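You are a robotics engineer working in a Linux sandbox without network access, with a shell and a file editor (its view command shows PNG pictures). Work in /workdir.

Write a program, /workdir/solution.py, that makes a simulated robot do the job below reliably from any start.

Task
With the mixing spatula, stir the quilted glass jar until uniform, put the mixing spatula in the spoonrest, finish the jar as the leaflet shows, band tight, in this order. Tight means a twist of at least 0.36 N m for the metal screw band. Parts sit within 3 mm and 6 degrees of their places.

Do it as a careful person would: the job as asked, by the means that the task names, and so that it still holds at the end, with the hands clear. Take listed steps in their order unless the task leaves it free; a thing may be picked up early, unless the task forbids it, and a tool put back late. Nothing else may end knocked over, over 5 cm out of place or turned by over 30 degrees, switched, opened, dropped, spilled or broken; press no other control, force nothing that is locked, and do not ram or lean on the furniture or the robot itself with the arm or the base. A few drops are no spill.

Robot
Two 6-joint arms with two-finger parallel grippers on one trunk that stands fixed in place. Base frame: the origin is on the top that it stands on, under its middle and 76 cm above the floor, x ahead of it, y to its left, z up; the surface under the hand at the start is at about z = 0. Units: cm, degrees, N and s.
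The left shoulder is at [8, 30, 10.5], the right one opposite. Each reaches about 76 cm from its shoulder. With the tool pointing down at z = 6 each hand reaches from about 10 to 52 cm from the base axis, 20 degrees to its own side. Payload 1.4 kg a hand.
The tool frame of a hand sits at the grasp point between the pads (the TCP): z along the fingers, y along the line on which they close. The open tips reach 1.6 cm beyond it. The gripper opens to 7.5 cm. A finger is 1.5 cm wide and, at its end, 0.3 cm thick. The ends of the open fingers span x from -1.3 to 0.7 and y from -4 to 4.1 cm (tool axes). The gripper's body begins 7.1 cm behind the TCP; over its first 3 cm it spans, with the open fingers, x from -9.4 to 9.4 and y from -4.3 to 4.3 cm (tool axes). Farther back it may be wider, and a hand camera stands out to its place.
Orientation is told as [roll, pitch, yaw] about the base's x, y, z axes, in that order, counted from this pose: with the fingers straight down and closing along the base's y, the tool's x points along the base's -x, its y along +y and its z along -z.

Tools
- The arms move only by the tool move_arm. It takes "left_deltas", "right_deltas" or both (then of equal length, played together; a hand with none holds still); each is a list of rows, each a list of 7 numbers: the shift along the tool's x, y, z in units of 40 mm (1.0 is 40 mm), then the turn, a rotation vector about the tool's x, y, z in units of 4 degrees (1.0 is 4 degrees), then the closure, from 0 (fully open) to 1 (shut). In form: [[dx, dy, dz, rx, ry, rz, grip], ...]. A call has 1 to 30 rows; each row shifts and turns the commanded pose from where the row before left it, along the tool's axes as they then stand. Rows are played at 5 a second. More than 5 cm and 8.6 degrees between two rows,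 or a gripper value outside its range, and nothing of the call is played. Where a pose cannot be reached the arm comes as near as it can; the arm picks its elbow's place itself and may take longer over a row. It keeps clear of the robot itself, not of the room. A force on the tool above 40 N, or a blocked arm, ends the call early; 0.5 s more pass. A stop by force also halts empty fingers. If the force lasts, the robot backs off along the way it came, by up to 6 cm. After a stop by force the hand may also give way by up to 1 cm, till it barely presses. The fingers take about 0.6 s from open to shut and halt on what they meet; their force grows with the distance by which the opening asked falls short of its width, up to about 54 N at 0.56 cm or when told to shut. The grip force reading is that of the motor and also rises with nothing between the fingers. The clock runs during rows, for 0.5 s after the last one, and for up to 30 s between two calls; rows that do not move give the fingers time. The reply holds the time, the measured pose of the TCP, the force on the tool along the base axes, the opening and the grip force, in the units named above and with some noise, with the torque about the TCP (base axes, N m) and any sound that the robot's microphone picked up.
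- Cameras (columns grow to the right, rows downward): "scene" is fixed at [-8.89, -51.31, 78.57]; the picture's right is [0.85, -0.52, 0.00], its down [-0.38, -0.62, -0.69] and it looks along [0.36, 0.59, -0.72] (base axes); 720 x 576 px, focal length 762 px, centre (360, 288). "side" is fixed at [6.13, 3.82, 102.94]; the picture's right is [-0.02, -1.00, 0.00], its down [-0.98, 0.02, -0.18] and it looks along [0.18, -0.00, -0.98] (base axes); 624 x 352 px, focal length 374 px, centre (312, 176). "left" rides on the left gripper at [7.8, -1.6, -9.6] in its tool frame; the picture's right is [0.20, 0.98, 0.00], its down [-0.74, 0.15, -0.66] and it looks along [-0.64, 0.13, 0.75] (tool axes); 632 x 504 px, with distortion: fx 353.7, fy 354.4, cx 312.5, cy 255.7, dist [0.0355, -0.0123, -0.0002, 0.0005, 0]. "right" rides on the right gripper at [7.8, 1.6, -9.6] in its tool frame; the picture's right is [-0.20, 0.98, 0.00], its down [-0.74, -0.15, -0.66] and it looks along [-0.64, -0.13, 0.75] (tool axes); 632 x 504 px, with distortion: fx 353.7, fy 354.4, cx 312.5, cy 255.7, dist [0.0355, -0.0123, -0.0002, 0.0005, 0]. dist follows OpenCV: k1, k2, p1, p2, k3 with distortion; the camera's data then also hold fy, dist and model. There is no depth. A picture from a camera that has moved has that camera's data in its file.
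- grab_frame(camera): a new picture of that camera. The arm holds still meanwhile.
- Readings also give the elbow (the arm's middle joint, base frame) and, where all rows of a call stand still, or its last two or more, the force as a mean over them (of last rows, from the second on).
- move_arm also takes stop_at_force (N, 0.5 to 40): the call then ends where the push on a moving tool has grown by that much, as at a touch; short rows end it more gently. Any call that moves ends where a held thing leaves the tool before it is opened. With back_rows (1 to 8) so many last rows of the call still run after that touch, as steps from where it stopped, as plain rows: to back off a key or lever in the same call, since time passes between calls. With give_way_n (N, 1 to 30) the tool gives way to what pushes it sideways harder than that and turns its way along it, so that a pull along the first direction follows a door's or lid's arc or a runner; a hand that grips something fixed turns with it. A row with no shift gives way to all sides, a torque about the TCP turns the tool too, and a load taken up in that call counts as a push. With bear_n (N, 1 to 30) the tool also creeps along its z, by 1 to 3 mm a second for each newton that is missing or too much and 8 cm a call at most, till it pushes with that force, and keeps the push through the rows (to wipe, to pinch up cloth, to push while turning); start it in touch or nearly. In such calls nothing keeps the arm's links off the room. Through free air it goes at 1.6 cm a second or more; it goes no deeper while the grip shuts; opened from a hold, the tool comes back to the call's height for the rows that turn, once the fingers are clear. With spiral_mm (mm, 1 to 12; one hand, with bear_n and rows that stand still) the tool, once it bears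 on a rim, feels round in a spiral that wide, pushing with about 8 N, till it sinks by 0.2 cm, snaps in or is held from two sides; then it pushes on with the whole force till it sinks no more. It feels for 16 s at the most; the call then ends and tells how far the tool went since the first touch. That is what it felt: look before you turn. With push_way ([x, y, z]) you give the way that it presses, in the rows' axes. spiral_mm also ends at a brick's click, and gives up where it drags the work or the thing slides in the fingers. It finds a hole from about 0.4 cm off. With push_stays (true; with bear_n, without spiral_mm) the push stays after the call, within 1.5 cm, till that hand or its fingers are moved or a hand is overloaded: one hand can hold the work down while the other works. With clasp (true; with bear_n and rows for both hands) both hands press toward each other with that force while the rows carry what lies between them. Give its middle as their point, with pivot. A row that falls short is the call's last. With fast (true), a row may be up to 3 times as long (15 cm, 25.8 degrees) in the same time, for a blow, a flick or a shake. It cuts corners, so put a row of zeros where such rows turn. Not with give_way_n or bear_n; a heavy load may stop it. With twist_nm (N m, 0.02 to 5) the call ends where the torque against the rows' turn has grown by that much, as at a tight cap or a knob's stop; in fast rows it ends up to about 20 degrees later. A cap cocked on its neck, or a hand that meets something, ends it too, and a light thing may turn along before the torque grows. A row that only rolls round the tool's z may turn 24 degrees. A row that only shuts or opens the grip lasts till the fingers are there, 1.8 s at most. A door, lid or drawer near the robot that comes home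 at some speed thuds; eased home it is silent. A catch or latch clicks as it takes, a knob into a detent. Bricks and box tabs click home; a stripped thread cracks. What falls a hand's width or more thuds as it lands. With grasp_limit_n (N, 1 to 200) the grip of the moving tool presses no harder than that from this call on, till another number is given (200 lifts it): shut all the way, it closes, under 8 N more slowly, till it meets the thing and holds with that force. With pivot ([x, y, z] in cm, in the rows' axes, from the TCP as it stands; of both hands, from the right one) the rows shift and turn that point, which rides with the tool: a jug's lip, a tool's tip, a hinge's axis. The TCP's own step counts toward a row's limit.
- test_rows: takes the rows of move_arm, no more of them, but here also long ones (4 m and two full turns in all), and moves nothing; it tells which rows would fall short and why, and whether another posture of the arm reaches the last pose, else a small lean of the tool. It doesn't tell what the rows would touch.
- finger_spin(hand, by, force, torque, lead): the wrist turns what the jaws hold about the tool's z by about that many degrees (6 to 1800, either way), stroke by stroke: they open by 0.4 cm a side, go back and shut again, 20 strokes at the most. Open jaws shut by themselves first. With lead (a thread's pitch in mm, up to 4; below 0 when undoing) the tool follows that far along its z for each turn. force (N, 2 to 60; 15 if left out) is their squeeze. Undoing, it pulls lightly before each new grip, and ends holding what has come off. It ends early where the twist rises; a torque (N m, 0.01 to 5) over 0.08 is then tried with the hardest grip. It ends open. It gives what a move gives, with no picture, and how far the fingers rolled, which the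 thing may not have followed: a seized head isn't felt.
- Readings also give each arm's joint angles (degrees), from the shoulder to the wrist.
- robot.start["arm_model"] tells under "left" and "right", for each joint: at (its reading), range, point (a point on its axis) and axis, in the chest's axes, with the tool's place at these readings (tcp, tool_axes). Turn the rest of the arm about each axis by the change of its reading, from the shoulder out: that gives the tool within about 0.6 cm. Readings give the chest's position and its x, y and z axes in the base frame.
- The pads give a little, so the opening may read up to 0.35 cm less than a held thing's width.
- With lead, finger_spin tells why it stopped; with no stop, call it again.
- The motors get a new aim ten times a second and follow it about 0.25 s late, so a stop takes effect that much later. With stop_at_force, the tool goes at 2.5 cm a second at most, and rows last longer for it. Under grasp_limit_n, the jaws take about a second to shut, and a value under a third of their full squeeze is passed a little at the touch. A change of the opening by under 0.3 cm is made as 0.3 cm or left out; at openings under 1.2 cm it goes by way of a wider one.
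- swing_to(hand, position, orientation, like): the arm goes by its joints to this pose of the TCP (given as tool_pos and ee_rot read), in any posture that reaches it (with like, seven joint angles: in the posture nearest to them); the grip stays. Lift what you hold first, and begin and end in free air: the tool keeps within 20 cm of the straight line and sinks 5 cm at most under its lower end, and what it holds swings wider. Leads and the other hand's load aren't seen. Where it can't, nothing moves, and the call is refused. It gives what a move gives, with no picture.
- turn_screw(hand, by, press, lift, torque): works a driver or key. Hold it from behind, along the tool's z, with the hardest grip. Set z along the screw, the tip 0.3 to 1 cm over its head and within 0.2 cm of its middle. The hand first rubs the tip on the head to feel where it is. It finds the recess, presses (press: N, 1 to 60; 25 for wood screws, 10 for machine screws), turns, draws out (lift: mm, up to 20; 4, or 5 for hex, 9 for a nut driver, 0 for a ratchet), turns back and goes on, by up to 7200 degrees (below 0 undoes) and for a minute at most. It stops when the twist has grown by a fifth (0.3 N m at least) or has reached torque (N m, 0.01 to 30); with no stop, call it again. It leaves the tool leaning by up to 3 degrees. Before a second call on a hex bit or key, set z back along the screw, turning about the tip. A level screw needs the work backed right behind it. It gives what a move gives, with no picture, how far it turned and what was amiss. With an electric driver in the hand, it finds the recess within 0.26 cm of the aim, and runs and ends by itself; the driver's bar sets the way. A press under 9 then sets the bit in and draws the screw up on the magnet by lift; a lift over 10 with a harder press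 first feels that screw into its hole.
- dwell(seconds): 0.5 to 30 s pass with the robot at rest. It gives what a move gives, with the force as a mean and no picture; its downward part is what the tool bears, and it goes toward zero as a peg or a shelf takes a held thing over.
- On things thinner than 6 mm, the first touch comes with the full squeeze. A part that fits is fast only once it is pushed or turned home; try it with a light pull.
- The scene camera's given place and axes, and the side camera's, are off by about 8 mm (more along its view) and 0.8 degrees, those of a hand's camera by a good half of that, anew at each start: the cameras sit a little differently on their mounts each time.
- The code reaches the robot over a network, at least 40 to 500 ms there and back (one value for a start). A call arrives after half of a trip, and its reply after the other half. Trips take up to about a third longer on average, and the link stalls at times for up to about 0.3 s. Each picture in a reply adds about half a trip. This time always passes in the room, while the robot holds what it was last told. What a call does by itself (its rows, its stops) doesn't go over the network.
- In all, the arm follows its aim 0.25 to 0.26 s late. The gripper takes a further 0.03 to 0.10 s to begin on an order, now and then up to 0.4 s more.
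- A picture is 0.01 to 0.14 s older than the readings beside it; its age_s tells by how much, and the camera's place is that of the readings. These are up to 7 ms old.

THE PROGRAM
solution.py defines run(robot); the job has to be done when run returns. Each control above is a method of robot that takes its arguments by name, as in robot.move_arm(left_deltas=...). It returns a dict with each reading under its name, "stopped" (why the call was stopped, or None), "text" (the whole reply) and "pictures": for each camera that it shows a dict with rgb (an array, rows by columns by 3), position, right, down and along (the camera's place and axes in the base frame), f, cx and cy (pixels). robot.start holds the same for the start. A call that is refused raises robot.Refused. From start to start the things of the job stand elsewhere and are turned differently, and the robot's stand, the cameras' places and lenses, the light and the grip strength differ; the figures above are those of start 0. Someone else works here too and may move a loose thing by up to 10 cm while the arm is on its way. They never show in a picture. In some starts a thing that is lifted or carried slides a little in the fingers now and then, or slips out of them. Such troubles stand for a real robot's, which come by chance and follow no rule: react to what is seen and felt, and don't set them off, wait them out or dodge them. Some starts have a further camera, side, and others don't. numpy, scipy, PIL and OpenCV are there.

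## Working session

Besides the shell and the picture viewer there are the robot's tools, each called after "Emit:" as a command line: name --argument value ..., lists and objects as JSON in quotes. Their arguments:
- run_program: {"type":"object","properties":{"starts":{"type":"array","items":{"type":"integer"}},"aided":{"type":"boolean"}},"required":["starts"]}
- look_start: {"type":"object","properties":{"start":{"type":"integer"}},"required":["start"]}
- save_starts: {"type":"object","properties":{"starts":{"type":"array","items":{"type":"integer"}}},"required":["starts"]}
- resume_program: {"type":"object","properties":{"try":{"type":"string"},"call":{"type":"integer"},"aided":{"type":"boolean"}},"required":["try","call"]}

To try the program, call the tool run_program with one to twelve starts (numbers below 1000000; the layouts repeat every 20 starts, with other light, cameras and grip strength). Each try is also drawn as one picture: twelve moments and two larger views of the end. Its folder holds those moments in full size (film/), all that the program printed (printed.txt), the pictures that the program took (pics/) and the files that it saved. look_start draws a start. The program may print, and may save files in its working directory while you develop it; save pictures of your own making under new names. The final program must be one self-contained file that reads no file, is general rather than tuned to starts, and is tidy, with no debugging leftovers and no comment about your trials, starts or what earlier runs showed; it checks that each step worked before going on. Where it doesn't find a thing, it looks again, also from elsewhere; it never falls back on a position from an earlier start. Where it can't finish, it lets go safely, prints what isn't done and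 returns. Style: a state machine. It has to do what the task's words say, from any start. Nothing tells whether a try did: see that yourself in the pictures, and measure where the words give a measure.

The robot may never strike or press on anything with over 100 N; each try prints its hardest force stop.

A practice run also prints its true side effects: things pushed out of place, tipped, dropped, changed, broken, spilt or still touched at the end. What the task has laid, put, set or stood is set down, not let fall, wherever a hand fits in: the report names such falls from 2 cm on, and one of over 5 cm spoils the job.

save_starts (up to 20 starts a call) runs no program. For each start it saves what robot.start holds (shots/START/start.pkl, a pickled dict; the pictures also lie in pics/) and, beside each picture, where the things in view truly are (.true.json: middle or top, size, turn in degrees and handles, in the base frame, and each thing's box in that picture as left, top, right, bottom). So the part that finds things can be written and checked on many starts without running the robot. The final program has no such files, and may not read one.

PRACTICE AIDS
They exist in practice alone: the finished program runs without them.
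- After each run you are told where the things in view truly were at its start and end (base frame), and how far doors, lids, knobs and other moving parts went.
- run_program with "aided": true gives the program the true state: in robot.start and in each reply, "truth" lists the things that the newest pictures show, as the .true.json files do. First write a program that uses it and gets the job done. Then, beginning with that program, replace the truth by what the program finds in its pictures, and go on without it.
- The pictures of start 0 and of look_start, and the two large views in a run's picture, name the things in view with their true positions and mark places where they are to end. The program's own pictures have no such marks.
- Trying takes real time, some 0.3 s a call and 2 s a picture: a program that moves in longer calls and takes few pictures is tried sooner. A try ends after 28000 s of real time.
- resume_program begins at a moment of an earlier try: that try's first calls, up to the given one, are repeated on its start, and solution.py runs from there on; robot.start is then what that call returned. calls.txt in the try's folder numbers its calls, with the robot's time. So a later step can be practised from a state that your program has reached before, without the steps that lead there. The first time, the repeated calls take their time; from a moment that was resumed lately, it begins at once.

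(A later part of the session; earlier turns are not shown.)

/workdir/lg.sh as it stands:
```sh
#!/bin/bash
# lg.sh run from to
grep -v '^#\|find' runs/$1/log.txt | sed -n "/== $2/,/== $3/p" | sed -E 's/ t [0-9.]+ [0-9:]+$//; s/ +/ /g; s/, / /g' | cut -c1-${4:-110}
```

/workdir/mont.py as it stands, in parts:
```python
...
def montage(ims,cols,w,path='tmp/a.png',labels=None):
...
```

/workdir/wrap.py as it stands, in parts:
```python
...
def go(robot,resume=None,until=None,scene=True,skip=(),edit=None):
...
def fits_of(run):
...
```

```bash
cd /workdir; cat > tmp/whole.py <<'E'
import sys; sys.path.insert(0,'/workdir')
from wrap import *
def run(robot):
    go(robot)
E
cp tmp/whole.py solution.py; python dry2.py 14
```

```text
14 {} t 548 calls 225 stir/hands -0.0@swirl:92; tighten band/joint 0.8@tighten_band:136; tighten band/hands -0.0@twist_band:112; take label/collar 0.0@hold_board:29; stick label on/joint 0.6@stick_label:89; take collar/vial 0.6@pick_up:22
```

Emit:
run_program --starts '[27,28,29,30,31,32,33,34,35,36,37,38]' --aided true

```text
start 27: the program ran to its end; ended at 277 s after 126 calls; force stops 0; side effects: spatula is still touched; picture: runs/059_start27/film.png
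truly, at the start (base frame, cm): mixing spatula middle [19.8, -16.6, 0.3], turned -2.0 degrees; quilted glass jar middle [31.1, 5.1, 5.1], turned -90.0 degrees; spoonrest inside top [42.0, -7.5, 0.4], turned -90.0 degrees; flat metal lid middle [25.3, 15.3, 2.1], turned -90.0 degrees; round scrub label middle [43.1, 29.9, 3.9], turned -91.0 degrees; jar collar middle [41.7, 11.6, 1.7], turned -91.0 degrees; small wooden scoop middle [46.2, 23.4, 4.5], turned -91.0 degrees; essential oil vial middle [46.2, 17.9, 3.6], turned -91.0 degrees; metal screw band middle [28.5, 24.9, 0.8], turned -60.0 degrees; jar finishing board middle [42.6, 19.0, 2.0], turned -91.0 degrees; lid middle [33.5, 41.5, 7.5], turned -80.0 degrees; vanilla cap middle [26.0, 34.5, 9.8], turned -78.0 degrees; medium measuring spoon middle [30.9, -25.0, 0.6], turned 7.0 degrees; small measuring spoon middle [29.1, -29.9, 0.5], turned -2.0 degrees; lavender oil bottle middle [33.5, 41.5, 4.0], turned -80.0 degrees; vanilla extract bottle middle [26.0, 34.5, 5.1], turned -78.0 degrees
truly, at the end (base frame, cm): mixing spatula middle [29.3, -30.2, 18.8], turned -179.0 degrees; quilted glass jar middle [31.1, 5.1, 5.1], turned -90.0 degrees; spoonrest inside top [42.0, -7.5, 0.4], turned -90.0 degrees; flat metal lid middle [25.3, 15.3, 2.1], turned -90.0 degrees; round scrub label middle [43.1, 29.9, 3.9], turned -91.0 degrees; jar collar middle [41.7, 11.6, 1.7], turned -91.0 degrees; small wooden scoop middle [46.2, 23.4, 4.5], turned -91.0 degrees; essential oil vial middle [46.2, 17.9, 3.6], turned -91.0 degrees; metal screw band middle [28.5, 24.9, 0.8], turned -60.0 degrees; vanilla cap middle [26.0, 34.5, 9.8], turned -78.0 degrees; vanilla extract bottle middle [26.0, 34.5, 5.1], turned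 -78.0 degrees; lid middle [33.5, 41.5, 7.5], turned -80.0 degrees; small measuring spoon middle [29.1, -29.9, 0.5], turned -2.0 degrees; lavender oil bottle middle [33.5, 41.5, 4.0], turned -80.0 degrees; medium measuring spoon middle [30.9, -25.0, 0.6], turned 7.0 degrees; lid middle [30.0, 48.5, 7.5], turned -105.0 degrees
! take the spatula 68  the spatula is no longer where it was
! take the spatula 101  the right hand cannot reach [ 23.  -10.    3.6]
! stir 111  the spatula does not lie in the hand as it should
! take the spatula 116  the right hand cannot reach [ 23.3 -10.    3.9]
! take the spatula 120  the right hand cannot reach [ 23.3 -10.    3.9]
  the right hand cannot reach [ 23.3 -10.    3.9]
Not done: take the spatula; stir; lay the spatula in the spoonrest; take the lid; lay the lid on; centre the lid; take the band; start the band; tighten the band; take the label; stick the label on; smooth the label; take the collar; fit the collar; seat the collar; take the scoop; stand the scoop in its ear; take the vial; stand the vial in its ear

start 28: the program ran to its end; ended at 822 s after 422 calls; force stops 0; side effects: none; picture: runs/059_start28/film.png
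truly, at the start (base frame, cm): mixing spatula middle [24.7, -13.4, 0.3], turned -8.0 degrees; quilted glass jar middle [31.1, 5.1, 5.1], turned -90.0 degrees; spoonrest inside top [42.0, -7.5, 0.4], turned -90.0 degrees; flat metal lid middle [26.0, 14.8, 2.1], turned -86.0 degrees; round scrub label middle [42.6, 30.9, 3.9], turned -88.0 degrees; jar collar middle [41.9, 12.6, 1.7], turned -88.0 degrees; small wooden scoop middle [46.0, 24.6, 4.5], turned -88.0 degrees; essential oil vial middle [46.1, 19.1, 3.6], turned -88.0 degrees; metal screw band middle [28.5, 24.9, 0.8], turned -60.0 degrees; jar finishing board middle [42.5, 20.0, 2.0], turned -88.0 degrees; lid middle [33.5, 41.5, 7.5], turned -80.0 degrees; vanilla cap middle [26.0, 34.5, 9.8], turned -78.0 degrees; medium measuring spoon middle [30.9, -25.0, 0.6], turned 7.0 degrees; small measuring spoon middle [29.1, -29.9, 0.5], turned -2.0 degrees; lavender oil bottle middle [33.5, 41.5, 4.0], turned -80.0 degrees; vanilla extract bottle middle [26.0, 34.5, 5.1], turned -78.0 degrees
truly, at the end (base frame, cm): mixing spatula middle [42.2, -6.8, 0.8], turned 91.0 degrees; quilted glass jar middle [31.4, 5.7, 5.1], turned -89.0 degrees; spoonrest inside top [42.0, -7.5, 0.4], turned -90.0 degrees; flat metal lid middle [31.4, 5.7, 10.2], turned -95.0 degrees; round scrub label middle [31.3, 5.8, 10.4], turned -92.0 degrees; jar collar middle [31.4, 5.6, 10.0], turned -91.0 degrees; small wooden scoop middle [31.3, 0.8, 10.2], turned -89.0 degrees; essential oil vial middle [31.4, 10.5, 9.8], turned -89.0 degrees; metal screw band middle [31.4, 5.7, 9.7], turned 10.0 degrees; vanilla cap middle [26.0, 34.5, 9.8], turned -78.0 degrees; vanilla extract bottle middle [26.0, 34.5, 5.1], turned -78.0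 degrees; lid middle [33.5, 41.5, 7.5], turned -80.0 degrees; small measuring spoon middle [29.1, -29.9, 0.5], turned -2.0 degrees; medium measuring spoon middle [30.9, -25.0, 0.6], turned 7.0 degrees; lavender oil bottle middle [33.5, 41.5, 4.0], turned -80.0 degrees; lid middle [30.0, 48.5, 7.5], turned -105.0 degrees
truly, parts that move: kitchen scale tare button slides from 0 (shut) to 2 (open) mm: -0 at the start, -0 to -0 on the way, -0 at the end
The jar is finished.

start 29: the program ran to its end; ended at 836 s after 431 calls; force stops 0; side effects: none; picture: runs/059_start29/film.png
truly, at the start (base frame, cm): mixing spatula middle [25.7, -17.6, 0.3], turned -17.0 degrees; quilted glass jar middle [31.1, 5.1, 5.1], turned -90.0 degrees; spoonrest inside top [42.0, -7.5, 0.4], turned -90.0 degrees; flat metal lid middle [21.8, 13.7, 2.1], turned -98.0 degrees; round scrub label middle [43.2, 30.0, 3.9], turned -90.0 degrees; jar collar middle [42.0, 11.7, 1.7], turned -90.0 degrees; small wooden scoop middle [46.4, 23.6, 4.5], turned -90.0 degrees; essential oil vial middle [46.4, 18.1, 3.6], turned -90.0 degrees; metal screw band middle [28.5, 24.9, 0.8], turned -60.0 degrees; jar finishing board middle [42.8, 19.1, 2.0], turned -90.0 degrees; lid middle [33.5, 41.5, 7.5], turned -80.0 degrees; vanilla cap middle [26.0, 34.5, 9.8], turned -78.0 degrees; medium measuring spoon middle [30.9, -25.0, 0.6], turned 7.0 degrees; small measuring spoon middle [29.1, -29.9, 0.5], turned -2.0 degrees; lavender oil bottle middle [33.5, 41.5, 4.0], turned -80.0 degrees; vanilla extract bottle middle [26.0, 34.5, 5.1], turned -78.0 degrees
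truly, at the end (base frame, cm): mixing spatula middle [42.2, -7.5, 0.7], turned 91.0 degrees; quilted glass jar middle [31.6, 4.9, 5.1], turned -93.0 degrees; spoonrest inside top [42.0, -7.5, 0.4], turned -90.0 degrees; flat metal lid middle [31.6, 4.9, 10.2], turned -9.0 degrees; round scrub label middle [31.5, 5.1, 10.4], turned -95.0 degrees; jar collar middle [31.6, 4.8, 10.0], turned -84.0 degrees; small wooden scoop middle [32.1, 0.0, 10.2], turned -85.0 degrees; essential oil vial middle [31.1, 9.7, 9.8], turned -88.0 degrees; metal screw band middle [31.6, 4.9, 9.7], turned -48.0 degrees; vanilla cap middle [26.0, 34.5, 9.8], turned -78.0 degrees; vanilla extract bottle middle [26.0, 34.5, 5.1], turned -78.0 degrees; lid middle [33.5, 41.5, 7.5], turned -80.0 degrees; small measuring spoon middle [29.1, -29.9, 0.5], turned -2.0 degrees; medium measuring spoon middle [30.9, -25.0, 0.6], turned 7.0 degrees; lavender oil bottle middle [33.5, 41.5, 4.0], turned -80.0 degrees; lid middle [30.0, 48.5, 7.5], turned -105.0 degrees
truly, parts that move: kitchen scale tare button slides from 0 (shut) to 2 (open) mm: -0 at the start, -0 to -0 on the way, -0 at the end
The jar is finished.

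start 30: the program ran to its end; ended at 907 s after 447 calls; force stops 0; side effects: none; picture: runs/059_start30/film.png
truly, at the start (base frame, cm): mixing spatula middle [16.6, -14.0, 0.3], turned 7.0 degrees; quilted glass jar middle [31.1, 5.1, 5.1], turned -90.0 degrees; spoonrest inside top [42.0, -7.5, 0.4], turned -90.0 degrees; flat metal lid middle [24.9, 15.5, 2.1], turned -89.0 degrees; round scrub label middle [43.4, 30.4, 3.9], turned -90.0 degrees; jar collar middle [42.2, 12.1, 1.7], turned -90.0 degrees; small wooden scoop middle [46.6, 24.0, 4.5], turned -90.0 degrees; essential oil vial middle [46.6, 18.5, 3.6], turned -90.0 degrees; metal screw band middle [28.5, 24.9, 0.8], turned -60.0 degrees; jar finishing board middle [43.0, 19.5, 2.0], turned -90.0 degrees; lid middle [33.5, 41.5, 7.5], turned -80.0 degrees; vanilla cap middle [26.0, 34.5, 9.8], turned -78.0 degrees; medium measuring spoon middle [30.9, -25.0, 0.6], turned 7.0 degrees; small measuring spoon middle [29.1, -29.9, 0.5], turned -2.0 degrees; lavender oil bottle middle [33.5, 41.5, 4.0], turned -80.0 degrees; vanilla extract bottle middle [26.0, 34.5, 5.1], turned -78.0 degrees
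truly, at the end (base frame, cm): mixing spatula middle [41.1, -4.6, 0.7], turned 92.0 degrees; quilted glass jar middle [31.2, 5.9, 5.1], turned -90.0 degrees; spoonrest inside top [41.4, -5.0, 0.5], turned -88.0 degrees; flat metal lid middle [31.3, 5.9, 10.2], turned 31.0 degrees; round scrub label middle [31.1, 5.8, 10.4], turned -90.0 degrees; jar collar middle [31.2, 5.9, 10.0], turned -90.0 degrees; small wooden scoop middle [31.3, 1.1, 10.1], turned -90.0 degrees; essential oil vial middle [31.3, 10.8, 9.8], turned -91.0 degrees; metal screw band middle [31.2, 5.9, 9.7], turned 9.0 degrees; vanilla cap middle [26.0, 34.5, 9.8], turned -78.0 degrees; vanilla extract bottle middle [26.0, 34.5, 5.1], turned -78.0 degrees; lid middle [33.5, 41.5, 7.5], turned -80.0 degrees; small measuring spoon middle [29.1, -29.9, 0.5], turned -2.0 degrees; medium measuring spoon middle [30.9, -25.0, 0.6], turned 7.0 degrees; lavender oil bottle middle [33.5, 41.5, 4.0], turned -80.0 degrees; lid middle [30.0, 48.5, 7.5], turned -105.0 degrees
truly, parts that move: kitchen scale tare button slides from 0 (shut) to 2 (open) mm: -0 at the start, -0 to -0 on the way, -0 at the end
! tighten the band 267  the left arm stopped: out of reach
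The jar is finished.

start 31: the program ran to its end; ended at 847 s after 432 calls; force stops 0; side effects: none; picture: runs/059_start31/film.png
truly, at the start (base frame, cm): mixing spatula middle [24.7, -19.0, 0.3], turned 3.0 degrees; quilted glass jar middle [31.1, 5.1, 5.1], turned -90.0 degrees; spoonrest inside top [42.0, -7.5, 0.4], turned -90.0 degrees; flat metal lid middle [20.4, 13.9, 2.1], turned -101.0 degrees; round scrub label middle [43.4, 30.4, 3.9], turned -90.0 degrees; jar collar middle [42.2, 12.1, 1.7], turned -90.0 degrees; small wooden scoop middle [46.6, 24.0, 4.5], turned -90.0 degrees; essential oil vial middle [46.6, 18.5, 3.6], turned -90.0 degrees; metal screw band middle [28.5, 24.9, 0.8], turned -60.0 degrees; jar finishing board middle [43.0, 19.5, 2.0], turned -90.0 degrees; lid middle [33.5, 41.5, 7.5], turned -80.0 degrees; vanilla cap middle [26.0, 34.5, 9.8], turned -78.0 degrees; medium measuring spoon middle [30.9, -25.0, 0.6], turned 7.0 degrees; small measuring spoon middle [29.1, -29.9, 0.5], turned -2.0 degrees; lavender oil bottle middle [33.5, 41.5, 4.0], turned -80.0 degrees; vanilla extract bottle middle [26.0, 34.5, 5.1], turned -78.0 degrees
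truly, at the end (base frame, cm): mixing spatula middle [41.7, -7.4, 0.7], turned 91.0 degrees; quilted glass jar middle [31.4, 5.6, 5.1], turned -90.0 degrees; spoonrest inside top [42.0, -7.5, 0.4], turned -90.0 degrees; flat metal lid middle [31.5, 5.7, 10.2], turned -5.0 degrees; round scrub label middle [31.3, 5.6, 10.4], turned -100.0 degrees; jar collar middle [31.5, 5.6, 10.0], turned -91.0 degrees; small wooden scoop middle [31.4, 0.7, 10.2], turned -89.0 degrees; essential oil vial middle [31.6, 10.4, 9.8], turned -89.0 degrees; metal screw band middle [31.4, 5.6, 9.7], turned 101.0 degrees; vanilla cap middle [26.0, 34.5, 9.8], turned -78.0 degrees; vanilla extract bottle middle [26.0, 34.5, 5.1], turned -78.0 degrees; lid middle [33.5, 41.5, 7.5], turned -80.0 degrees; small measuring spoon middle [29.1, -29.9, 0.5], turned -2.0 degrees; medium measuring spoon middle [30.9, -25.0, 0.6], turned 7.0 degrees; lavender oil bottle middle [33.5, 41.5, 4.0], turned -80.0 degrees; lid middle [30.0, 48.5, 7.5], turned -105.0 degrees
truly, parts that move: kitchen scale tare button slides from 0 (shut) to 2 (open) mm: -0 at the start, -0 to -0 on the way, -0 at the end
The jar is finished.

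start 32: the program ran to its end; ended at 785 s after 415 calls; force stops 0; side effects: none; picture: runs/059_start32/film.png
truly, at the start (base frame, cm): mixing spatula middle [15.8, -14.9, 0.3], turned 12.0 degrees; quilted glass jar middle [31.1, 5.1, 5.1], turned -90.0 degrees; spoonrest inside top [42.0, -7.5, 0.4], turned -90.0 degrees; flat metal lid middle [21.3, 14.4, 2.1], turned -111.0 degrees; round scrub label middle [43.4, 30.4, 3.9], turned -90.0 degrees; jar collar middle [42.2, 12.1, 1.7], turned -90.0 degrees; small wooden scoop middle [46.6, 24.0, 4.5], turned -90.0 degrees; essential oil vial middle [46.6, 18.5, 3.6], turned -90.0 degrees; metal screw band middle [28.5, 24.9, 0.8], turned -60.0 degrees; jar finishing board middle [43.0, 19.5, 2.0], turned -90.0 degrees; lid middle [33.5, 41.5, 7.5], turned -80.0 degrees; vanilla cap middle [26.0, 34.5, 9.8], turned -78.0 degrees; medium measuring spoon middle [30.9, -25.0, 0.6], turned 7.0 degrees; lavender oil bottle middle [33.5, 41.5, 4.0], turned -80.0 degrees; small measuring spoon middle [29.1, -29.9, 0.5], turned -2.0 degrees; vanilla extract bottle middle [26.0, 34.5, 5.1], turned -78.0 degrees
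truly, at the end (base frame, cm): mixing spatula middle [41.6, -7.7, 0.7], turned 88.0 degrees; quilted glass jar middle [31.1, 5.7, 5.1], turned -90.0 degrees; spoonrest inside top [42.0, -7.5, 0.4], turned -90.0 degrees; flat metal lid middle [31.1, 5.7, 10.2], turned -12.0 degrees; round scrub label middle [31.3, 5.9, 10.4], turned -95.0 degrees; jar collar middle [31.2, 5.8, 10.0], turned -94.0 degrees; small wooden scoop middle [30.8, 0.9, 10.2], turned -89.0 degrees; essential oil vial middle [31.5, 10.6, 9.8], turned -90.0 degrees; metal screw band middle [31.1, 5.7, 9.7], turned 105.0 degrees; vanilla cap middle [26.0, 34.5, 9.8], turned -78.0 degrees; vanilla extract bottle middle [26.0, 34.5, 5.1], turned -78.0 degrees; lid middle [33.5, 41.5, 7.5], turned -80.0 degrees; lavender oil bottle middle [33.5, 41.5, 4.0], turned -80.0 degrees; small measuring spoon middle [29.1, -29.9, 0.5], turned -2.0 degrees; medium measuring spoon middle [30.9, -25.0, 0.6], turned 7.0 degrees; lid middle [30.0, 48.5, 7.5], turned -105.0 degrees
truly, parts that move: kitchen scale tare button slides from 0 (shut) to 2 (open) mm: -0 at the start, -0 to -0 on the way, -0 at the end
The jar is finished.

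start 33: the program ran to its end; ended at 1121 s after 523 calls; force stops 0; side effects: jar label is still touched; picture: runs/059_start33/film.png
truly, at the start (base frame, cm): mixing spatula middle [25.8, -16.3, 0.3], turned 2.0 degrees; quilted glass jar middle [31.1, 5.1, 5.1], turned -90.0 degrees; spoonrest inside top [42.0, -7.5, 0.4], turned -90.0 degrees; flat metal lid middle [25.6, 14.4, 2.1], turned -93.0 degrees; round scrub label middle [43.4, 30.4, 3.9], turned -90.0 degrees; jar collar middle [42.2, 12.1, 1.7], turned -90.0 degrees; small wooden scoop middle [46.6, 24.0, 4.5], turned -90.0 degrees; essential oil vial middle [46.6, 18.5, 3.6], turned -90.0 degrees; metal screw band middle [28.5, 24.9, 0.8], turned -60.0 degrees; jar finishing board middle [43.0, 19.5, 2.0], turned -90.0 degrees; lid middle [33.5, 41.5, 7.5], turned -80.0 degrees; vanilla cap middle [26.0, 34.5, 9.8], turned -78.0 degrees; medium measuring spoon middle [30.9, -25.0, 0.6], turned 7.0 degrees; lavender oil bottle middle [33.5, 41.5, 4.0], turned -80.0 degrees; small measuring spoon middle [29.1, -29.9, 0.5], turned -2.0 degrees; vanilla extract bottle middle [26.0, 34.5, 5.1], turned -78.0 degrees
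truly, at the end (base frame, cm): mixing spatula middle [42.3, -7.3, 0.7], turned 91.0 degrees; quilted glass jar middle [31.5, 5.6, 5.1], turned -91.0 degrees; spoonrest inside top [42.0, -7.5, 0.4], turned -90.0 degrees; flat metal lid middle [31.5, 5.6, 10.2], turned 48.0 degrees; round scrub label middle [30.2, 26.3, 17.3], turned 0.0 degrees; jar collar middle [42.2, 12.0, 1.7], turned -90.0 degrees; small wooden scoop middle [46.7, 23.9, 4.5], turned -90.0 degrees; essential oil vial middle [46.6, 18.4, 3.6], turned -90.0 degrees; metal screw band middle [31.5, 5.6, 9.7], turned -51.0 degrees; vanilla cap middle [26.0, 34.5, 9.8], turned -78.0 degrees; vanilla extract bottle middle [26.0, 34.5, 5.1], turned -78.0 degrees; lid middle [33.5, 41.5, 7.5], turned -80.0 degrees; small measuring spoon middle [29.1, -29.9, 0.5], turned -2.0 degrees; medium measuring spoon middle [30.9, -25.0, 0.6], turned 7.0 degrees; lavender oil bottle middle [33.5, 41.5, 4.0], turned -80.0 degrees; lid middle [30.0, 48.5, 7.5], turned -105.0 degrees
truly, parts that move: kitchen scale tare button slides from 0 (shut) to 2 (open) mm: -0 at the start, -0 to -0 on the way, -0 at the end
! stick the label on 301  the label is not in the hand
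! take the label 313  the label is no longer where it was
! take the label 381  the label is nowhere to be seen
! take the label 449  the label is nowhere to be seen
! take the label 517  the label is nowhere to be seen
Not done: take the label; stick the label on; smooth the label; take the collar; fit the collar; seat the collar; take the scoop; stand the scoop in its ear; take the vial; stand the vial in its ear

start 34: the program ran to its end; ended at 1053 s after 535 calls; force stops 0; side effects: none; picture: runs/059_start34/film.png
truly, at the start (base frame, cm): mixing spatula middle [14.2, -15.1, 0.3], turned 22.0 degrees; quilted glass jar middle [31.1, 5.1, 5.1], turned -90.0 degrees; spoonrest inside top [42.0, -7.5, 0.4], turned -90.0 degrees; flat metal lid middle [20.1, 19.4, 2.1], turned -91.0 degrees; round scrub label middle [43.4, 30.4, 3.9], turned -90.0 degrees; jar collar middle [42.2, 12.1, 1.7], turned -90.0 degrees; small wooden scoop middle [46.6, 24.0, 4.5], turned -90.0 degrees; essential oil vial middle [46.6, 18.5, 3.6], turned -90.0 degrees; metal screw band middle [28.5, 24.9, 0.8], turned -60.0 degrees; jar finishing board middle [43.0, 19.5, 2.0], turned -90.0 degrees; lid middle [33.5, 41.5, 7.5], turned -80.0 degrees; vanilla cap middle [26.0, 34.5, 9.8], turned -78.0 degrees; medium measuring spoon middle [30.9, -25.0, 0.6], turned 7.0 degrees; small measuring spoon middle [29.1, -29.9, 0.5], turned -2.0 degrees; lavender oil bottle middle [33.5, 41.5, 4.0], turned -80.0 degrees; vanilla extract bottle middle [26.0, 34.5, 5.1], turned -78.0 degrees
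truly, at the end (base frame, cm): mixing spatula middle [41.8, -7.6, 0.7], turned 89.0 degrees; quilted glass jar middle [31.4, 5.5, 5.1], turned -95.0 degrees; spoonrest inside top [41.9, -7.5, 0.4], turned -90.0 degrees; flat metal lid middle [31.4, 5.6, 10.2], turned -122.0 degrees; round scrub label middle [31.3, 5.8, 10.4], turned -98.0 degrees; jar collar middle [31.4, 5.4, 10.0], turned -89.0 degrees; small wooden scoop middle [31.5, 0.6, 10.2], turned -89.0 degrees; essential oil vial middle [31.4, 10.3, 9.8], turned -90.0 degrees; metal screw band middle [31.4, 5.5, 9.7], turned 21.0 degrees; vanilla cap middle [26.0, 34.5, 9.8], turned -78.0 degrees; vanilla extract bottle middle [26.0, 34.5, 5.1], turned -78.0 degrees; lid middle [33.5, 41.5, 7.5], turned -80.0 degrees; small measuring spoon middle [29.1, -29.9, 0.5], turned -2.0 degrees; medium measuring spoon middle [30.9, -25.0, 0.6], turned 7.0 degrees; lavender oil bottle middle [33.5, 41.5, 4.0], turned -80.0 degrees; lid middle [30.0, 48.5, 7.5], turned -105.0 degrees
! stir 117  the spatula does not lie in the hand as it should
! take the spatula 133  the right hand cannot get at the spatula
! take the spatula 158  the right hand cannot get at the spatula
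The jar is finished.

start 35: the program ran to its end; ended at 1095 s after 471 calls; force stops 0; side effects: spoon rest was pushed out of place; picture: runs/059_start35/film.png
truly, at the start (base frame, cm): mixing spatula middle [22.6, -16.6, 0.3], turned -19.0 degrees; quilted glass jar middle [31.1, 5.1, 5.1], turned -90.0 degrees; spoonrest inside top [42.0, -7.5, 0.4], turned -90.0 degrees; flat metal lid middle [25.3, 14.9, 2.1], turned -106.0 degrees; round scrub label middle [43.4, 30.4, 3.9], turned -90.0 degrees; jar collar middle [42.2, 12.1, 1.7], turned -90.0 degrees; small wooden scoop middle [46.6, 24.0, 4.5], turned -90.0 degrees; essential oil vial middle [46.6, 18.5, 3.6], turned -90.0 degrees; metal screw band middle [28.5, 24.9, 0.8], turned -60.0 degrees; jar finishing board middle [43.0, 19.5, 2.0], turned -90.0 degrees; lid middle [33.5, 41.5, 7.5], turned -80.0 degrees; vanilla cap middle [26.0, 34.5, 9.8], turned -78.0 degrees; medium measuring spoon middle [30.9, -25.0, 0.6], turned 7.0 degrees; small measuring spoon middle [29.1, -29.9, 0.5], turned -2.0 degrees; lavender oil bottle middle [33.5, 41.5, 4.0], turned -80.0 degrees; vanilla extract bottle middle [26.0, 34.5, 5.1], turned -78.0 degrees
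truly, at the end (base frame, cm): mixing spatula middle [41.8, -2.6, 0.7], turned 86.0 degrees; quilted glass jar middle [31.0, 5.6, 5.1], turned -92.0 degrees; spoonrest inside top [42.3, -1.4, 0.4], turned -91.0 degrees; flat metal lid middle [31.1, 5.6, 10.2], turned -116.0 degrees; round scrub label middle [30.9, 5.6, 10.4], turned -83.0 degrees; jar collar middle [31.0, 5.6, 10.0], turned -91.0 degrees; small wooden scoop middle [31.0, 0.7, 10.2], turned -91.0 degrees; essential oil vial middle [31.1, 10.4, 9.8], turned -92.0 degrees; metal screw band middle [31.0, 5.6, 9.7], turned 32.0 degrees; vanilla cap middle [26.0, 34.5, 9.8], turned -78.0 degrees; vanilla extract bottle middle [26.0, 34.5, 5.1], turned -78.0 degrees; lid middle [33.5, 41.5, 7.5], turned -80.0 degrees; small measuring spoon middle [29.1, -29.9, 0.5], turned -2.0 degrees; medium measuring spoon middle [30.9, -25.0, 0.6], turned 7.0 degrees; lavender oil bottle middle [33.5, 41.5, 4.0], turned -80.0 degrees; lid middle [30.0, 48.5, 7.5], turned -105.0 degrees
truly, parts that move: kitchen scale tare button slides from 0 (shut) to 2 (open) mm: -0 at the start, -0 to -0 on the way, -0 at the end
! take the scoop 357  the scoop is no longer where it was
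! take the vial 409  the vial is no longer where it was
The jar is finished.

start 36: the program ran to its end; ended at 783 s after 413 calls; force stops 0; side effects: none; picture: runs/059_start36/film.png
truly, at the start (base frame, cm): mixing spatula middle [21.4, -16.1, 0.3], turned 4.0 degrees; quilted glass jar middle [31.1, 5.1, 5.1], turned -90.0 degrees; spoonrest inside top [42.0, -7.5, 0.4], turned -90.0 degrees; flat metal lid middle [23.2, 14.7, 2.1], turned -66.0 degrees; round scrub label middle [43.4, 30.4, 3.9], turned -90.0 degrees; jar collar middle [42.2, 12.1, 1.7], turned -90.0 degrees; small wooden scoop middle [46.6, 24.0, 4.5], turned -90.0 degrees; essential oil vial middle [46.6, 18.5, 3.6], turned -90.0 degrees; metal screw band middle [28.5, 24.9, 0.8], turned -60.0 degrees; jar finishing board middle [43.0, 19.5, 2.0], turned -90.0 degrees; lid middle [33.5, 41.5, 7.5], turned -80.0 degrees; vanilla cap middle [26.0, 34.5, 9.8], turned -78.0 degrees; medium measuring spoon middle [30.9, -25.0, 0.6], turned 7.0 degrees; small measuring spoon middle [29.1, -29.9, 0.5], turned -2.0 degrees; lavender oil bottle middle [33.5, 41.5, 4.0], turned -80.0 degrees; vanilla extract bottle middle [26.0, 34.5, 5.1], turned -78.0 degrees
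truly, at the end (base frame, cm): mixing spatula middle [42.3, -7.8, 0.7], turned 91.0 degrees; quilted glass jar middle [31.5, 5.9, 5.1], turned -92.0 degrees; spoonrest inside top [42.0, -7.5, 0.4], turned -90.0 degrees; flat metal lid middle [31.6, 5.9, 10.2], turned -67.0 degrees; round scrub label middle [31.5, 5.9, 10.4], turned -89.0 degrees; jar collar middle [31.5, 5.9, 10.0], turned -91.0 degrees; small wooden scoop middle [31.4, 1.1, 10.2], turned -89.0 degrees; essential oil vial middle [31.5, 10.7, 9.8], turned -90.0 degrees; metal screw band middle [31.5, 5.9, 9.7], turned 8.0 degrees; vanilla cap middle [26.0, 34.5, 9.8], turned -78.0 degrees; vanilla extract bottle middle [26.0, 34.5, 5.1], turned -78.0 degrees; lid middle [33.5, 41.5, 7.5], turned -80.0 degrees; small measuring spoon middle [29.1, -29.9, 0.5], turned -2.0 degrees; medium measuring spoon middle [30.9, -25.0, 0.6], turned 7.0 degrees; lavender oil bottle middle [33.5, 41.5, 4.0], turned -80.0 degrees; lid middle [30.0, 48.5, 7.5], turned -105.0 degrees
truly, parts that move: kitchen scale tare button slides from 0 (shut) to 2 (open) mm: -0 at the start, -0 to -0 on the way, -0 at the end
The jar is finished.

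start 37: the program ran to its end; ended at 870 s after 434 calls; force stops 0; side effects: none; picture: runs/059_start37/film.png
truly, at the start (base frame, cm): mixing spatula middle [18.4, -19.3, 0.3], turned 0.0 degrees; quilted glass jar middle [31.1, 5.1, 5.1], turned -90.0 degrees; spoonrest inside top [42.0, -7.5, 0.4], turned -90.0 degrees; flat metal lid middle [22.0, 14.5, 2.1], turned -95.0 degrees; round scrub label middle [43.4, 30.4, 3.9], turned -90.0 degrees; jar collar middle [42.2, 12.1, 1.7], turned -90.0 degrees; small wooden scoop middle [46.6, 24.0, 4.5], turned -90.0 degrees; essential oil vial middle [46.6, 18.5, 3.6], turned -90.0 degrees; metal screw band middle [28.5, 24.9, 0.8], turned -60.0 degrees; jar finishing board middle [43.0, 19.5, 2.0], turned -90.0 degrees; lid middle [33.5, 41.5, 7.5], turned -80.0 degrees; vanilla cap middle [26.0, 34.5, 9.8], turned -78.0 degrees; medium measuring spoon middle [30.9, -25.0, 0.6], turned 7.0 degrees; small measuring spoon middle [29.1, -29.9, 0.5], turned -2.0 degrees; lavender oil bottle middle [33.5, 41.5, 4.0], turned -80.0 degrees; vanilla extract bottle middle [26.0, 34.5, 5.1], turned -78.0 degrees
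truly, at the end (base frame, cm): mixing spatula middle [42.3, -7.2, 0.7], turned 91.0 degrees; quilted glass jar middle [31.1, 5.7, 5.1], turned -90.0 degrees; spoonrest inside top [42.0, -7.5, 0.4], turned -90.0 degrees; flat metal lid middle [31.1, 5.7, 10.2], turned -92.0 degrees; round scrub label middle [31.0, 5.6, 10.4], turned -90.0 degrees; jar collar middle [31.1, 5.7, 10.0], turned -92.0 degrees; small wooden scoop middle [30.9, 0.9, 10.2], turned -92.0 degrees; essential oil vial middle [31.3, 10.6, 9.8], turned -91.0 degrees; metal screw band middle [31.1, 5.7, 9.7], turned -42.0 degrees; vanilla cap middle [26.0, 34.5, 9.8], turned -78.0 degrees; vanilla extract bottle middle [26.0, 34.5, 5.1], turned -78.0 degrees; lid middle [33.5, 41.5, 7.5], turned -80.0 degrees; small measuring spoon middle [29.1, -29.9, 0.5], turned -2.0 degrees; medium measuring spoon middle [30.9, -25.0, 0.6], turned 7.0 degrees; lavender oil bottle middle [33.5, 41.5, 4.0], turned -80.0 degrees; lid middle [30.0, 48.5, 7.5], turned -105.0 degrees
truly, parts that move: kitchen scale tare button slides from 0 (shut) to 2 (open) mm: -0 at the start, -0 to -0 on the way, -0 at the end
The jar is finished.

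start 38: the program ran to its end; ended at 899 s after 457 calls; force stops 0; side effects: none; picture: runs/059_start38/film.png
truly, at the start (base frame, cm): mixing spatula middle [24.2, -15.8, 0.3], turned 6.0 degrees; quilted glass jar middle [31.1, 5.1, 5.1], turned -90.0 degrees; spoonrest inside top [42.0, -7.5, 0.4], turned -90.0 degrees; flat metal lid middle [23.6, 14.2, 2.1], turned -82.0 degrees; round scrub label middle [43.4, 30.4, 3.9], turned -90.0 degrees; jar collar middle [42.2, 12.1, 1.7], turned -90.0 degrees; small wooden scoop middle [46.6, 24.0, 4.5], turned -90.0 degrees; essential oil vial middle [46.6, 18.5, 3.6], turned -90.0 degrees; metal screw band middle [28.5, 24.9, 0.8], turned -60.0 degrees; jar finishing board middle [43.0, 19.5, 2.0], turned -90.0 degrees; lid middle [33.5, 41.5, 7.5], turned -80.0 degrees; vanilla cap middle [26.0, 34.5, 9.8], turned -78.0 degrees; medium measuring spoon middle [30.9, -25.0, 0.6], turned 7.0 degrees; small measuring spoon middle [29.1, -29.9, 0.5], turned -2.0 degrees; lavender oil bottle middle [33.5, 41.5, 4.0], turned -80.0 degrees; vanilla extract bottle middle [26.0, 34.5, 5.1], turned -78.0 degrees
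truly, at the end (base frame, cm): mixing spatula middle [42.0, -7.5, 0.7], turned 89.0 degrees; quilted glass jar middle [31.3, 5.4, 5.1], turned -95.0 degrees; spoonrest inside top [42.0, -7.5, 0.4], turned -90.0 degrees; flat metal lid middle [31.3, 5.5, 10.2], turned -109.0 degrees; round scrub label middle [31.3, 5.5, 10.4], turned -92.0 degrees; jar collar middle [31.4, 5.3, 10.0], turned -89.0 degrees; small wooden scoop middle [31.5, 0.5, 10.2], turned -88.0 degrees; essential oil vial middle [31.3, 10.2, 9.8], turned -89.0 degrees; metal screw band middle [31.3, 5.4, 9.7], turned 6.0 degrees; vanilla cap middle [26.0, 34.5, 9.8], turned -78.0 degrees; vanilla extract bottle middle [26.0, 34.5, 5.1], turned -78.0 degrees; lid middle [33.5, 41.5, 7.5], turned -80.0 degrees; small measuring spoon middle [29.1, -29.9, 0.5], turned -2.0 degrees; medium measuring spoon middle [30.9, -25.0, 0.6], turned 7.0 degrees; lavender oil bottle middle [33.5, 41.5, 4.0], turned -80.0 degrees; lid middle [30.0, 48.5, 7.5], turned -105.0 degrees
truly, parts that move: kitchen scale tare button slides from 0 (shut) to 2 (open) mm: -0 at the start, -0 to -0 on the way, -0 at the end
! centre the lid 161  the lid has slid aside
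! centre the lid 177  the lid has slid aside
The jar is finished.
```

```bash
cd /workdir; cp -r src tmp/src_059
for s in 28 29 30 31 32 33 34 35 36 37 38; do echo "$s $(grep ' tint' runs/059_start$s/log.txt | awk '{printf "%s ",$3}') hooks $(grep ' hook' runs/059_start$s/log.txt | awk '{printf "%s ",$3}') $(grep twist_band runs/059_start$s/log.txt | tail -1 | awk '{print $3}') $(grep '^== \(survey\|stir\|lay the spat\|take the label\)\|^end' runs/059_start$s/log.txt | grep -o '[0-9][0-9]:[0-9][0-9]:' | tr '\n' ' ')"; done; for s in 30 35; do echo "-- $s"; grep -n '^==\|~.*spoonrest\|~.*spatula' runs/059_start$s/log.txt | sed -E 's/^[0-9]+://; s/ +/ /g; s/ [0-9:]{8}$//' | awk '/^==/{h=$0;next}{if(h)print h;h="";print}' | head -40; done
```

```text
28 0.28 0.19 0.19 0.2  hooks 0.63 1.41  0.58 08:42: 08:46: 09:07: 09:17: 09:26: 
29 0.26 0.21 0.18 0.21  hooks 0.55 1.36  0.59 08:42: 08:47: 09:08: 09:16: 09:25: 
30 0.3 0.13 0.19 0.21  hooks 0.67 1.23  0.10 08:42: 08:46: 09:10: 09:22: 09:35: 
31 0.33 0.3 0.24 0.26  hooks 0.54 1.32  0.70 08:42: 08:47: 09:08: 09:18: 09:29: 
32 0.25 0.12 0.13 0.13  hooks 0.96 1.34  0.56 08:42: 08:47: 09:10: 09:18: 09:25: 
33 0.34 0.29 0.26 0.26  hooks 0.68  0.94 08:42: 08:47: 09:08: 09:17: 09:19: 09:20: 09:23: 09:25: 09:29: 
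34 0.23 0.23 0.28 0.28 0.18 0.16  hooks 0.67 1.38  0.56 08:42: 08:48: 09:03: 09:13: 09:24: 09:35: 
35 0.35 0.25 0.24 0.28  hooks 0.66 1.24  0.55 08:42: 08:47: 09:09: 09:21: 09:42: 
36 0.17 0.12 0.1 0.12  hooks 0.69 1.34  0.82 08:42: 08:47: 09:08: 09:16: 09:24: 
37 0.23 0.11 0.16 0.16  hooks 0.62 1.19  0.55 08:42: 08:48: 09:10: 09:19: 09:29: 
38 0.26 0.18 0.15 0.15  hooks 0.58 1.3  0.56 08:42: 08:47: 09:08: 09:21: 09:32: 
-- 30
== lay the spatula in the spoonrest call 110 t 282.7
 ~ 120 spatula [41.6 -7.4 0.7] y89 t0
 ~ 120 spoonrest [41.3 -7.4 0.4] y-87 t0
 ~ 120 spoonrest [41.3 -7.4 0.6] y-87 t0
== take the lid call 123 t 311.1
 ~ 125 spatula [41.9 -7.4 0.7] y88 t0
== lay the lid on call 135 t 333.9
 ~ 136 spatula [42. -7.1 0.8] y87 t1
 ~ 137 spoonrest [41.5 -7.2 0.4] y-88 t0
 ~ 137 spoonrest [41.5 -7.2 0.6] y-88 t0
 ~ 145 spatula [42.2 -6.9 0.7] y86 t0
== centre the lid call 150 t 362.1
 ~ 167 spatula [42.1 -6.6 0.7] y86 t0
 ~ 169 spoonrest [41.5 -6.9 0.5] y-88 t0
 ~ 169 spoonrest [41.5 -6.9 0.7] y-88 t0
== start the band call 182 t 420.3
 ~ 190 spatula [42. -6.3 0.7] y87 t0
== tighten the band call 194 t 446.0
 ~ 198 spoonrest [41.5 -6.6 0.4] y-88 t0
 ~ 198 spoonrest [41.5 -6.6 0.6] y-88 t0
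 ~ 218 spatula [42. -6. 0.7] y87 t0
 ~ 232 spoonrest [41.5 -6.3 0.5] y-88 t0
 ~ 233 spoonrest [41.5 -6.3 0.6] y-88 t0
 ~ 249 spatula [42. -5.7 0.7] y87 t0
 ~ 273 spoonrest [41.5 -6. 0.4] y-88 t0
 ~ 273 spoonrest [41.5 -6. 0.6] y-88 t0
== tighten the band call 273 t 592.7
 ~ 285 spatula [42. -5.4 0.7] y87 t0
== stick the label on call 300 t 661.2
 ~ 301 spoonrest [41.4 -5.7 0.4] y-88 t0
 ~ 301 spoonrest [41.4 -5.7 0.6] y-88 t0
 ~ 313 spatula [41.9 -5.1 0.7] y87 t0
== take the collar call 345 t 739.0
 ~ 347 spatula [41.6 -5. 0.7] y89 t0
 ~ 349 spoonrest [41.4 -5.4 0.4] y-88 t0
 ~ 349 spoonrest [41.4 -5.4 0.6] y-88 t0
== seat the collar call 366 t 778.4
 ~ 373 spatula [41.4 -4.8 0.7] y90 t0
== stand the scoop in its ear call 389 t 816.6
 ~ 405 spoonrest [41.4 -5.1 0.4] y-88 t0
-- 35
== lay the spatula in the spoonrest call 108 t 307.2
 ~ 118 spatula [41.5 -7.1 1.1] y91 t4
 ~ 118 spoonrest [41.5 -7.5 0.5] y-88 t0
 ~ 118 spoonrest [41.5 -7.5 0.7] y-88 t0
 ~ 120 spatula [41.4 -7.2 0.8] y92 t3
== take the lid call 121 t 339.3
 ~ 122 spatula [41.2 -7.2 1.1] y92 t3
 ~ 126 spatula [41.2 -7. 0.9] y92 t1
 ~ 130 spoonrest [41.5 -7.2 0.4] y-88 t0
 ~ 130 spoonrest [41.5 -7.2 0.6] y-88 t0
 ~ 131 spatula [41.1 -6.7 1. ] y93 t2
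== lay the lid on call 132 t 360.8
 ~ 135 spoonrest [41.5 -7. 0.6] y-88 t0
 ~ 135 spoonrest [41.5 -7. 0.8] y-88 t1
 ~ 139 spatula [41.1 -6.4 1.1] y92 t2
 ~ 142 spoonrest [41.5 -6.8 0.4] y-88 t0
 ~ 142 spoonrest [41.5 -6.8 0.6] y-88 t0
== centre the lid call 146 t 387.7
 ~ 150 spatula [41.1 -6.1 1.1] y92 t2
 ~ 151 spoonrest [41.5 -6.6 0.6] y-88 t0
 ~ 151 spoonrest [41.5 -6.6 0.8] y-88 t1
 ~ 157 spatula [41.1 -5.9 0.9] y92 t1
 ~ 161 spoonrest [41.5 -6.3 0.5] y-88 t0
 ~ 161 spoonrest [41.5 -6.3 0.7] y-88 t1
== take the band call 168 t 432.4
 ~ 173 spatula [41.1 -5.6 1. ] y92 t2
 ~ 174 spoonrest [41.5 -6. 0.6] y-89 t0
== start the band call 178 t 453.3
 ~ 179 spoonrest [41.5 -5.8 0.8] y-89 t1
 ~ 182 spoonrest [41.5 -5.8 0.4] y-89 t0
 ~ 183 spatula [41.2 -5.3 1. ] y91 t2
 ~ 185 spoonrest [41.5 -5.6 0.6] y-89 t0
 ~ 189 spoonrest [41.5 -5.5 0.7] y-89 t1
== tighten the band call 190 t 481.8
 ~ 193 spatula [41.2 -5. 0.9] y91 t1
 ~ 194 spoonrest [41.5 -5.3 0.4] y-89 t0
 ~ 199 spoonrest [41.5 -5.2 0.7] y-89 t1
 ~ 202 spatula [41.2 -4.7 1. ] y91 t2
 ~ 203 spoonrest [41.5 -5.1 0.6] y-89 t0
 ~ 210 spatula [41.3 -4.7 1. ] y89 t15
```

```bash
cd /workdir && for s in 28 29 30 31 32 33 34 35 36 37 38; do echo "-- $s"; ./lg.sh 059_start$s 'lay the spatula' 'take the lid' | grep 'land\|fit\|~' | sed -E 's/fit [0-9]+ //; s/\[.r[0-9]+.\]//' | tr '\n' ';'; echo; done; python -c "
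from wrap import *
ims=[]
for s in (30,35,28):
    fits,V=fits_of('059_start%d'%s)
    f=[f for f in fits if f['name']=='spatula'][-1];ims.append(V[f['views'][0]].rgb)
for s in (30,35,28):
    fits,V=fits_of('059_start%d'%s)
    f=[f for f in fits if f['name']=='lid' and f['by']=='measure_held'][0];ims.append(V[f['views'][0]].rgb[100:352,0:316])
montage(ims,3,520)
"
```

```text
-- 28
 spoonrest  [41.35 -7.55 -0.42] y90 t0 q0.91 d0.19 T [42.0 -7.5 0.4] ; spatula _held  [41.44 -7.6 6.69] y88 t2 q0.75 d0.52 T [41.9 -7.8 7.0] 2; land 116 [0.24 0.14 0.74]; ~ 119 spatula [42.2 -7.4 1.8] y91 t8; ~ 120 spatula [41.9 -6.9 1.6] y92 t31; ~ 121 spatula [42.3 -6.8 1. ] y91 t19; spatula  [41.59 -7.3 0.98] y91 t0 q0.72 d0.83 T [42.3 -6.8 1.0] 19; ~ 122 spatula [42.1 -6.8 0.7] y92 t1;
-- 29
 spoonrest  [41.2 -7.07 -0.51] y90 t0 q0.89 d0.42 T [42.0 -7.5 0.4] ; spatula _held  [41.31 -7.29 6.27] y88 t3 q0.80 d0.57 T [42.0 -7.7 6.6] 2; land 116 [0.12 0.04 0.64]; ~ 119 spatula [42.2 -7.5 0.7] y91 t0; spatula  [41.32 -7. 0.56] y91 t0 q0.63 d0.44 T [42.2 -7.5 0.7] ;
-- 30
 spoonrest  [41.4 -7.51 -0.28] y89 t0 q0.88 d0.27 T [42.0 -7.5 0.4] ; spatula _held  [41.57 -7.83 6.39] y89 t2 q0.62 d0.17 T [41.9 -7.8 6.9] 1; land 117 [-0.03 0.01 0.17]; ~ 120 spatula [41.6 -7.4 0.7] y89 t0; ~ 120 spoonrest [41.3 -7.4 0.4] y-87 t0; ~ 120 spoonrest [41.3 -7.4 0.6] y-87 t0; spatula  [41.11 -6.96 1.09] y88 t0 q0.63 d0.95 T [41.7 -7.4 0.8] 1;
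-- 31
 spoonrest  [42.11 -6.21 -0.4 ] y91 t0 q0.93 d0.13 T [42.0 -7.5 0.4] ; spatula _held  [42.1 -6.64 6.4 ] y91 t0 q0.64 d0.39 T [41.6 -7.8 7.4] 3; land 121 [ 0.01 -0.08 0.17]; ~ 124 spatula [41.7 -7.4 0.7] y91 t3; spatula  [41.79 -5.99 0.69] y93 t0 q0.61 d0.59 T [41.7 -7.4 0.7] 3;
-- 32
 spoonrest  [41.83 -4.45 -0.3 ] y94 t0 q0.91 d0.48 T [42.0 -7.5 0.4] ; spatula _held  [41.46 -4.62 6.33] y94 t0 q0.64 d0.53 T [41.2 -7.9 7.1] 3; land 119 [0.03 0.09 0.11]; ~ 122 spatula [41.6 -7.7 0.7] y88 t0; spatula  [41.46 -4.2 0.79] y92 t0 q0.64 d0.63 T [41.6 -7.7 0.7] ;
-- 33
 spoonrest  [41.32 -8.32 -0.74] y88 t0 q0.91 d0.44 T [42.0 -7.5 0.4] ; spatula _held  [41.31 -8.81 5.96] y87 t1 q0.76 d0.27 T [41.9 -7.8 6.5] 3; land 119 [0.15 0.08 0.71]; ~ 122 spatula [42.3 -7.3 0.7] y91 t0; spatula  [41.42 -7.87 0.65] y89 t0 q0.63 d0.88 T [42.3 -7.3 0.7] ;
-- 34
 spoonrest  [41.71 -7.01 -0.27] y91 t0 q0.92 d0.11 T [42.0 -7.5 0.4] ; spatula _held  [41.59 -7.23 6.43] y90 t0 q0.67 d0.24 T [41.6 -7.8 7.1] 1; land 239 [-0.13 -0.11 -0.02]; ~ 242 spatula [41.7 -7.6 0.7] y90 t1; spatula  [41.36 -6.68 0.96] y91 t0 q0.65 d0.75 T [41.7 -7.6 0.7] ;
-- 35
 spoonrest  [41.73 -6.43 -0.47] y90 t0 q0.91 d0.43 T [42.0 -7.5 0.4] ; spatula _held  [41.79 -6.91 5.9 ] y90 t1 q0.62 d0.17 T [41.9 -7.7 6.5] 1; land 115 [0. 0.07 0.25]; ~ 118 spatula [41.5 -7.1 1.1] y91 t4; ~ 118 spoonrest [41.5 -7.5 0.5] y-88 t0; ~ 118 spoonrest [41.5 -7.5 0.7] y-88 t0; ~ 120 spatula [41.4 -7.2 0.8] y92 t3; spatula  [40.96 -5.99 1.17] y92 t0 q0.70 d1.33 T [41.4 -7.2 0.8] 3;
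-- 36
 spoonrest  [42.98 -7.03 -0.5 ] y91 t0 q0.90 d0.29 T [42.0 -7.5 0.4] ; spatula _held  [42.94 -7.1 6.81] y90 t1 q0.81 d0.51 T [41.8 -7.8 7.3] 3; land 118 [0.24 0.06 0.56]; ~ 121 spatula [42.3 -7.8 0.7] y91 t0; spatula  [43.06 -6.84 0.64] y92 t0 q0.62 d0.53 T [42.3 -7.8 0.7] ;
-- 37
 spoonrest  [41.87 -6.91 -0.54] y90 t0 q0.85 d0.32 T [42.0 -7.5 0.4] ; spatula _held  [41.92 -7.1 6.36] y88 t4 q0.76 d0.47 T [42.0 -7.6 6.7] 1; land 139 [0.22 0.12 1.09]; ~ 142 spatula [42.3 -7.3 0.7] y91 t0; spatula  [41.94 -6.57 0.8 ] y91 t0 q0.69 d0.76 T [42.3 -7.3 0.7] ;
-- 38
 spoonrest  [41.91 -8.51 -0.55] y88 t0 q0.89 d0.23 T [42.0 -7.5 0.4] ; spatula _held  [41.84 -8.8 5.85] y88 t1 q0.72 d0.20 T [41.8 -7.8 6.5] ; land 116 [ 0.02 -0.06 0.27]; ~ 119 spatula [42. -7.5 0.7] y89 t0; spatula  [41.78 -8.24 0.55] y88 t0 q0.60 d0.53 T [42.0 -7.5 0.7] ;
```

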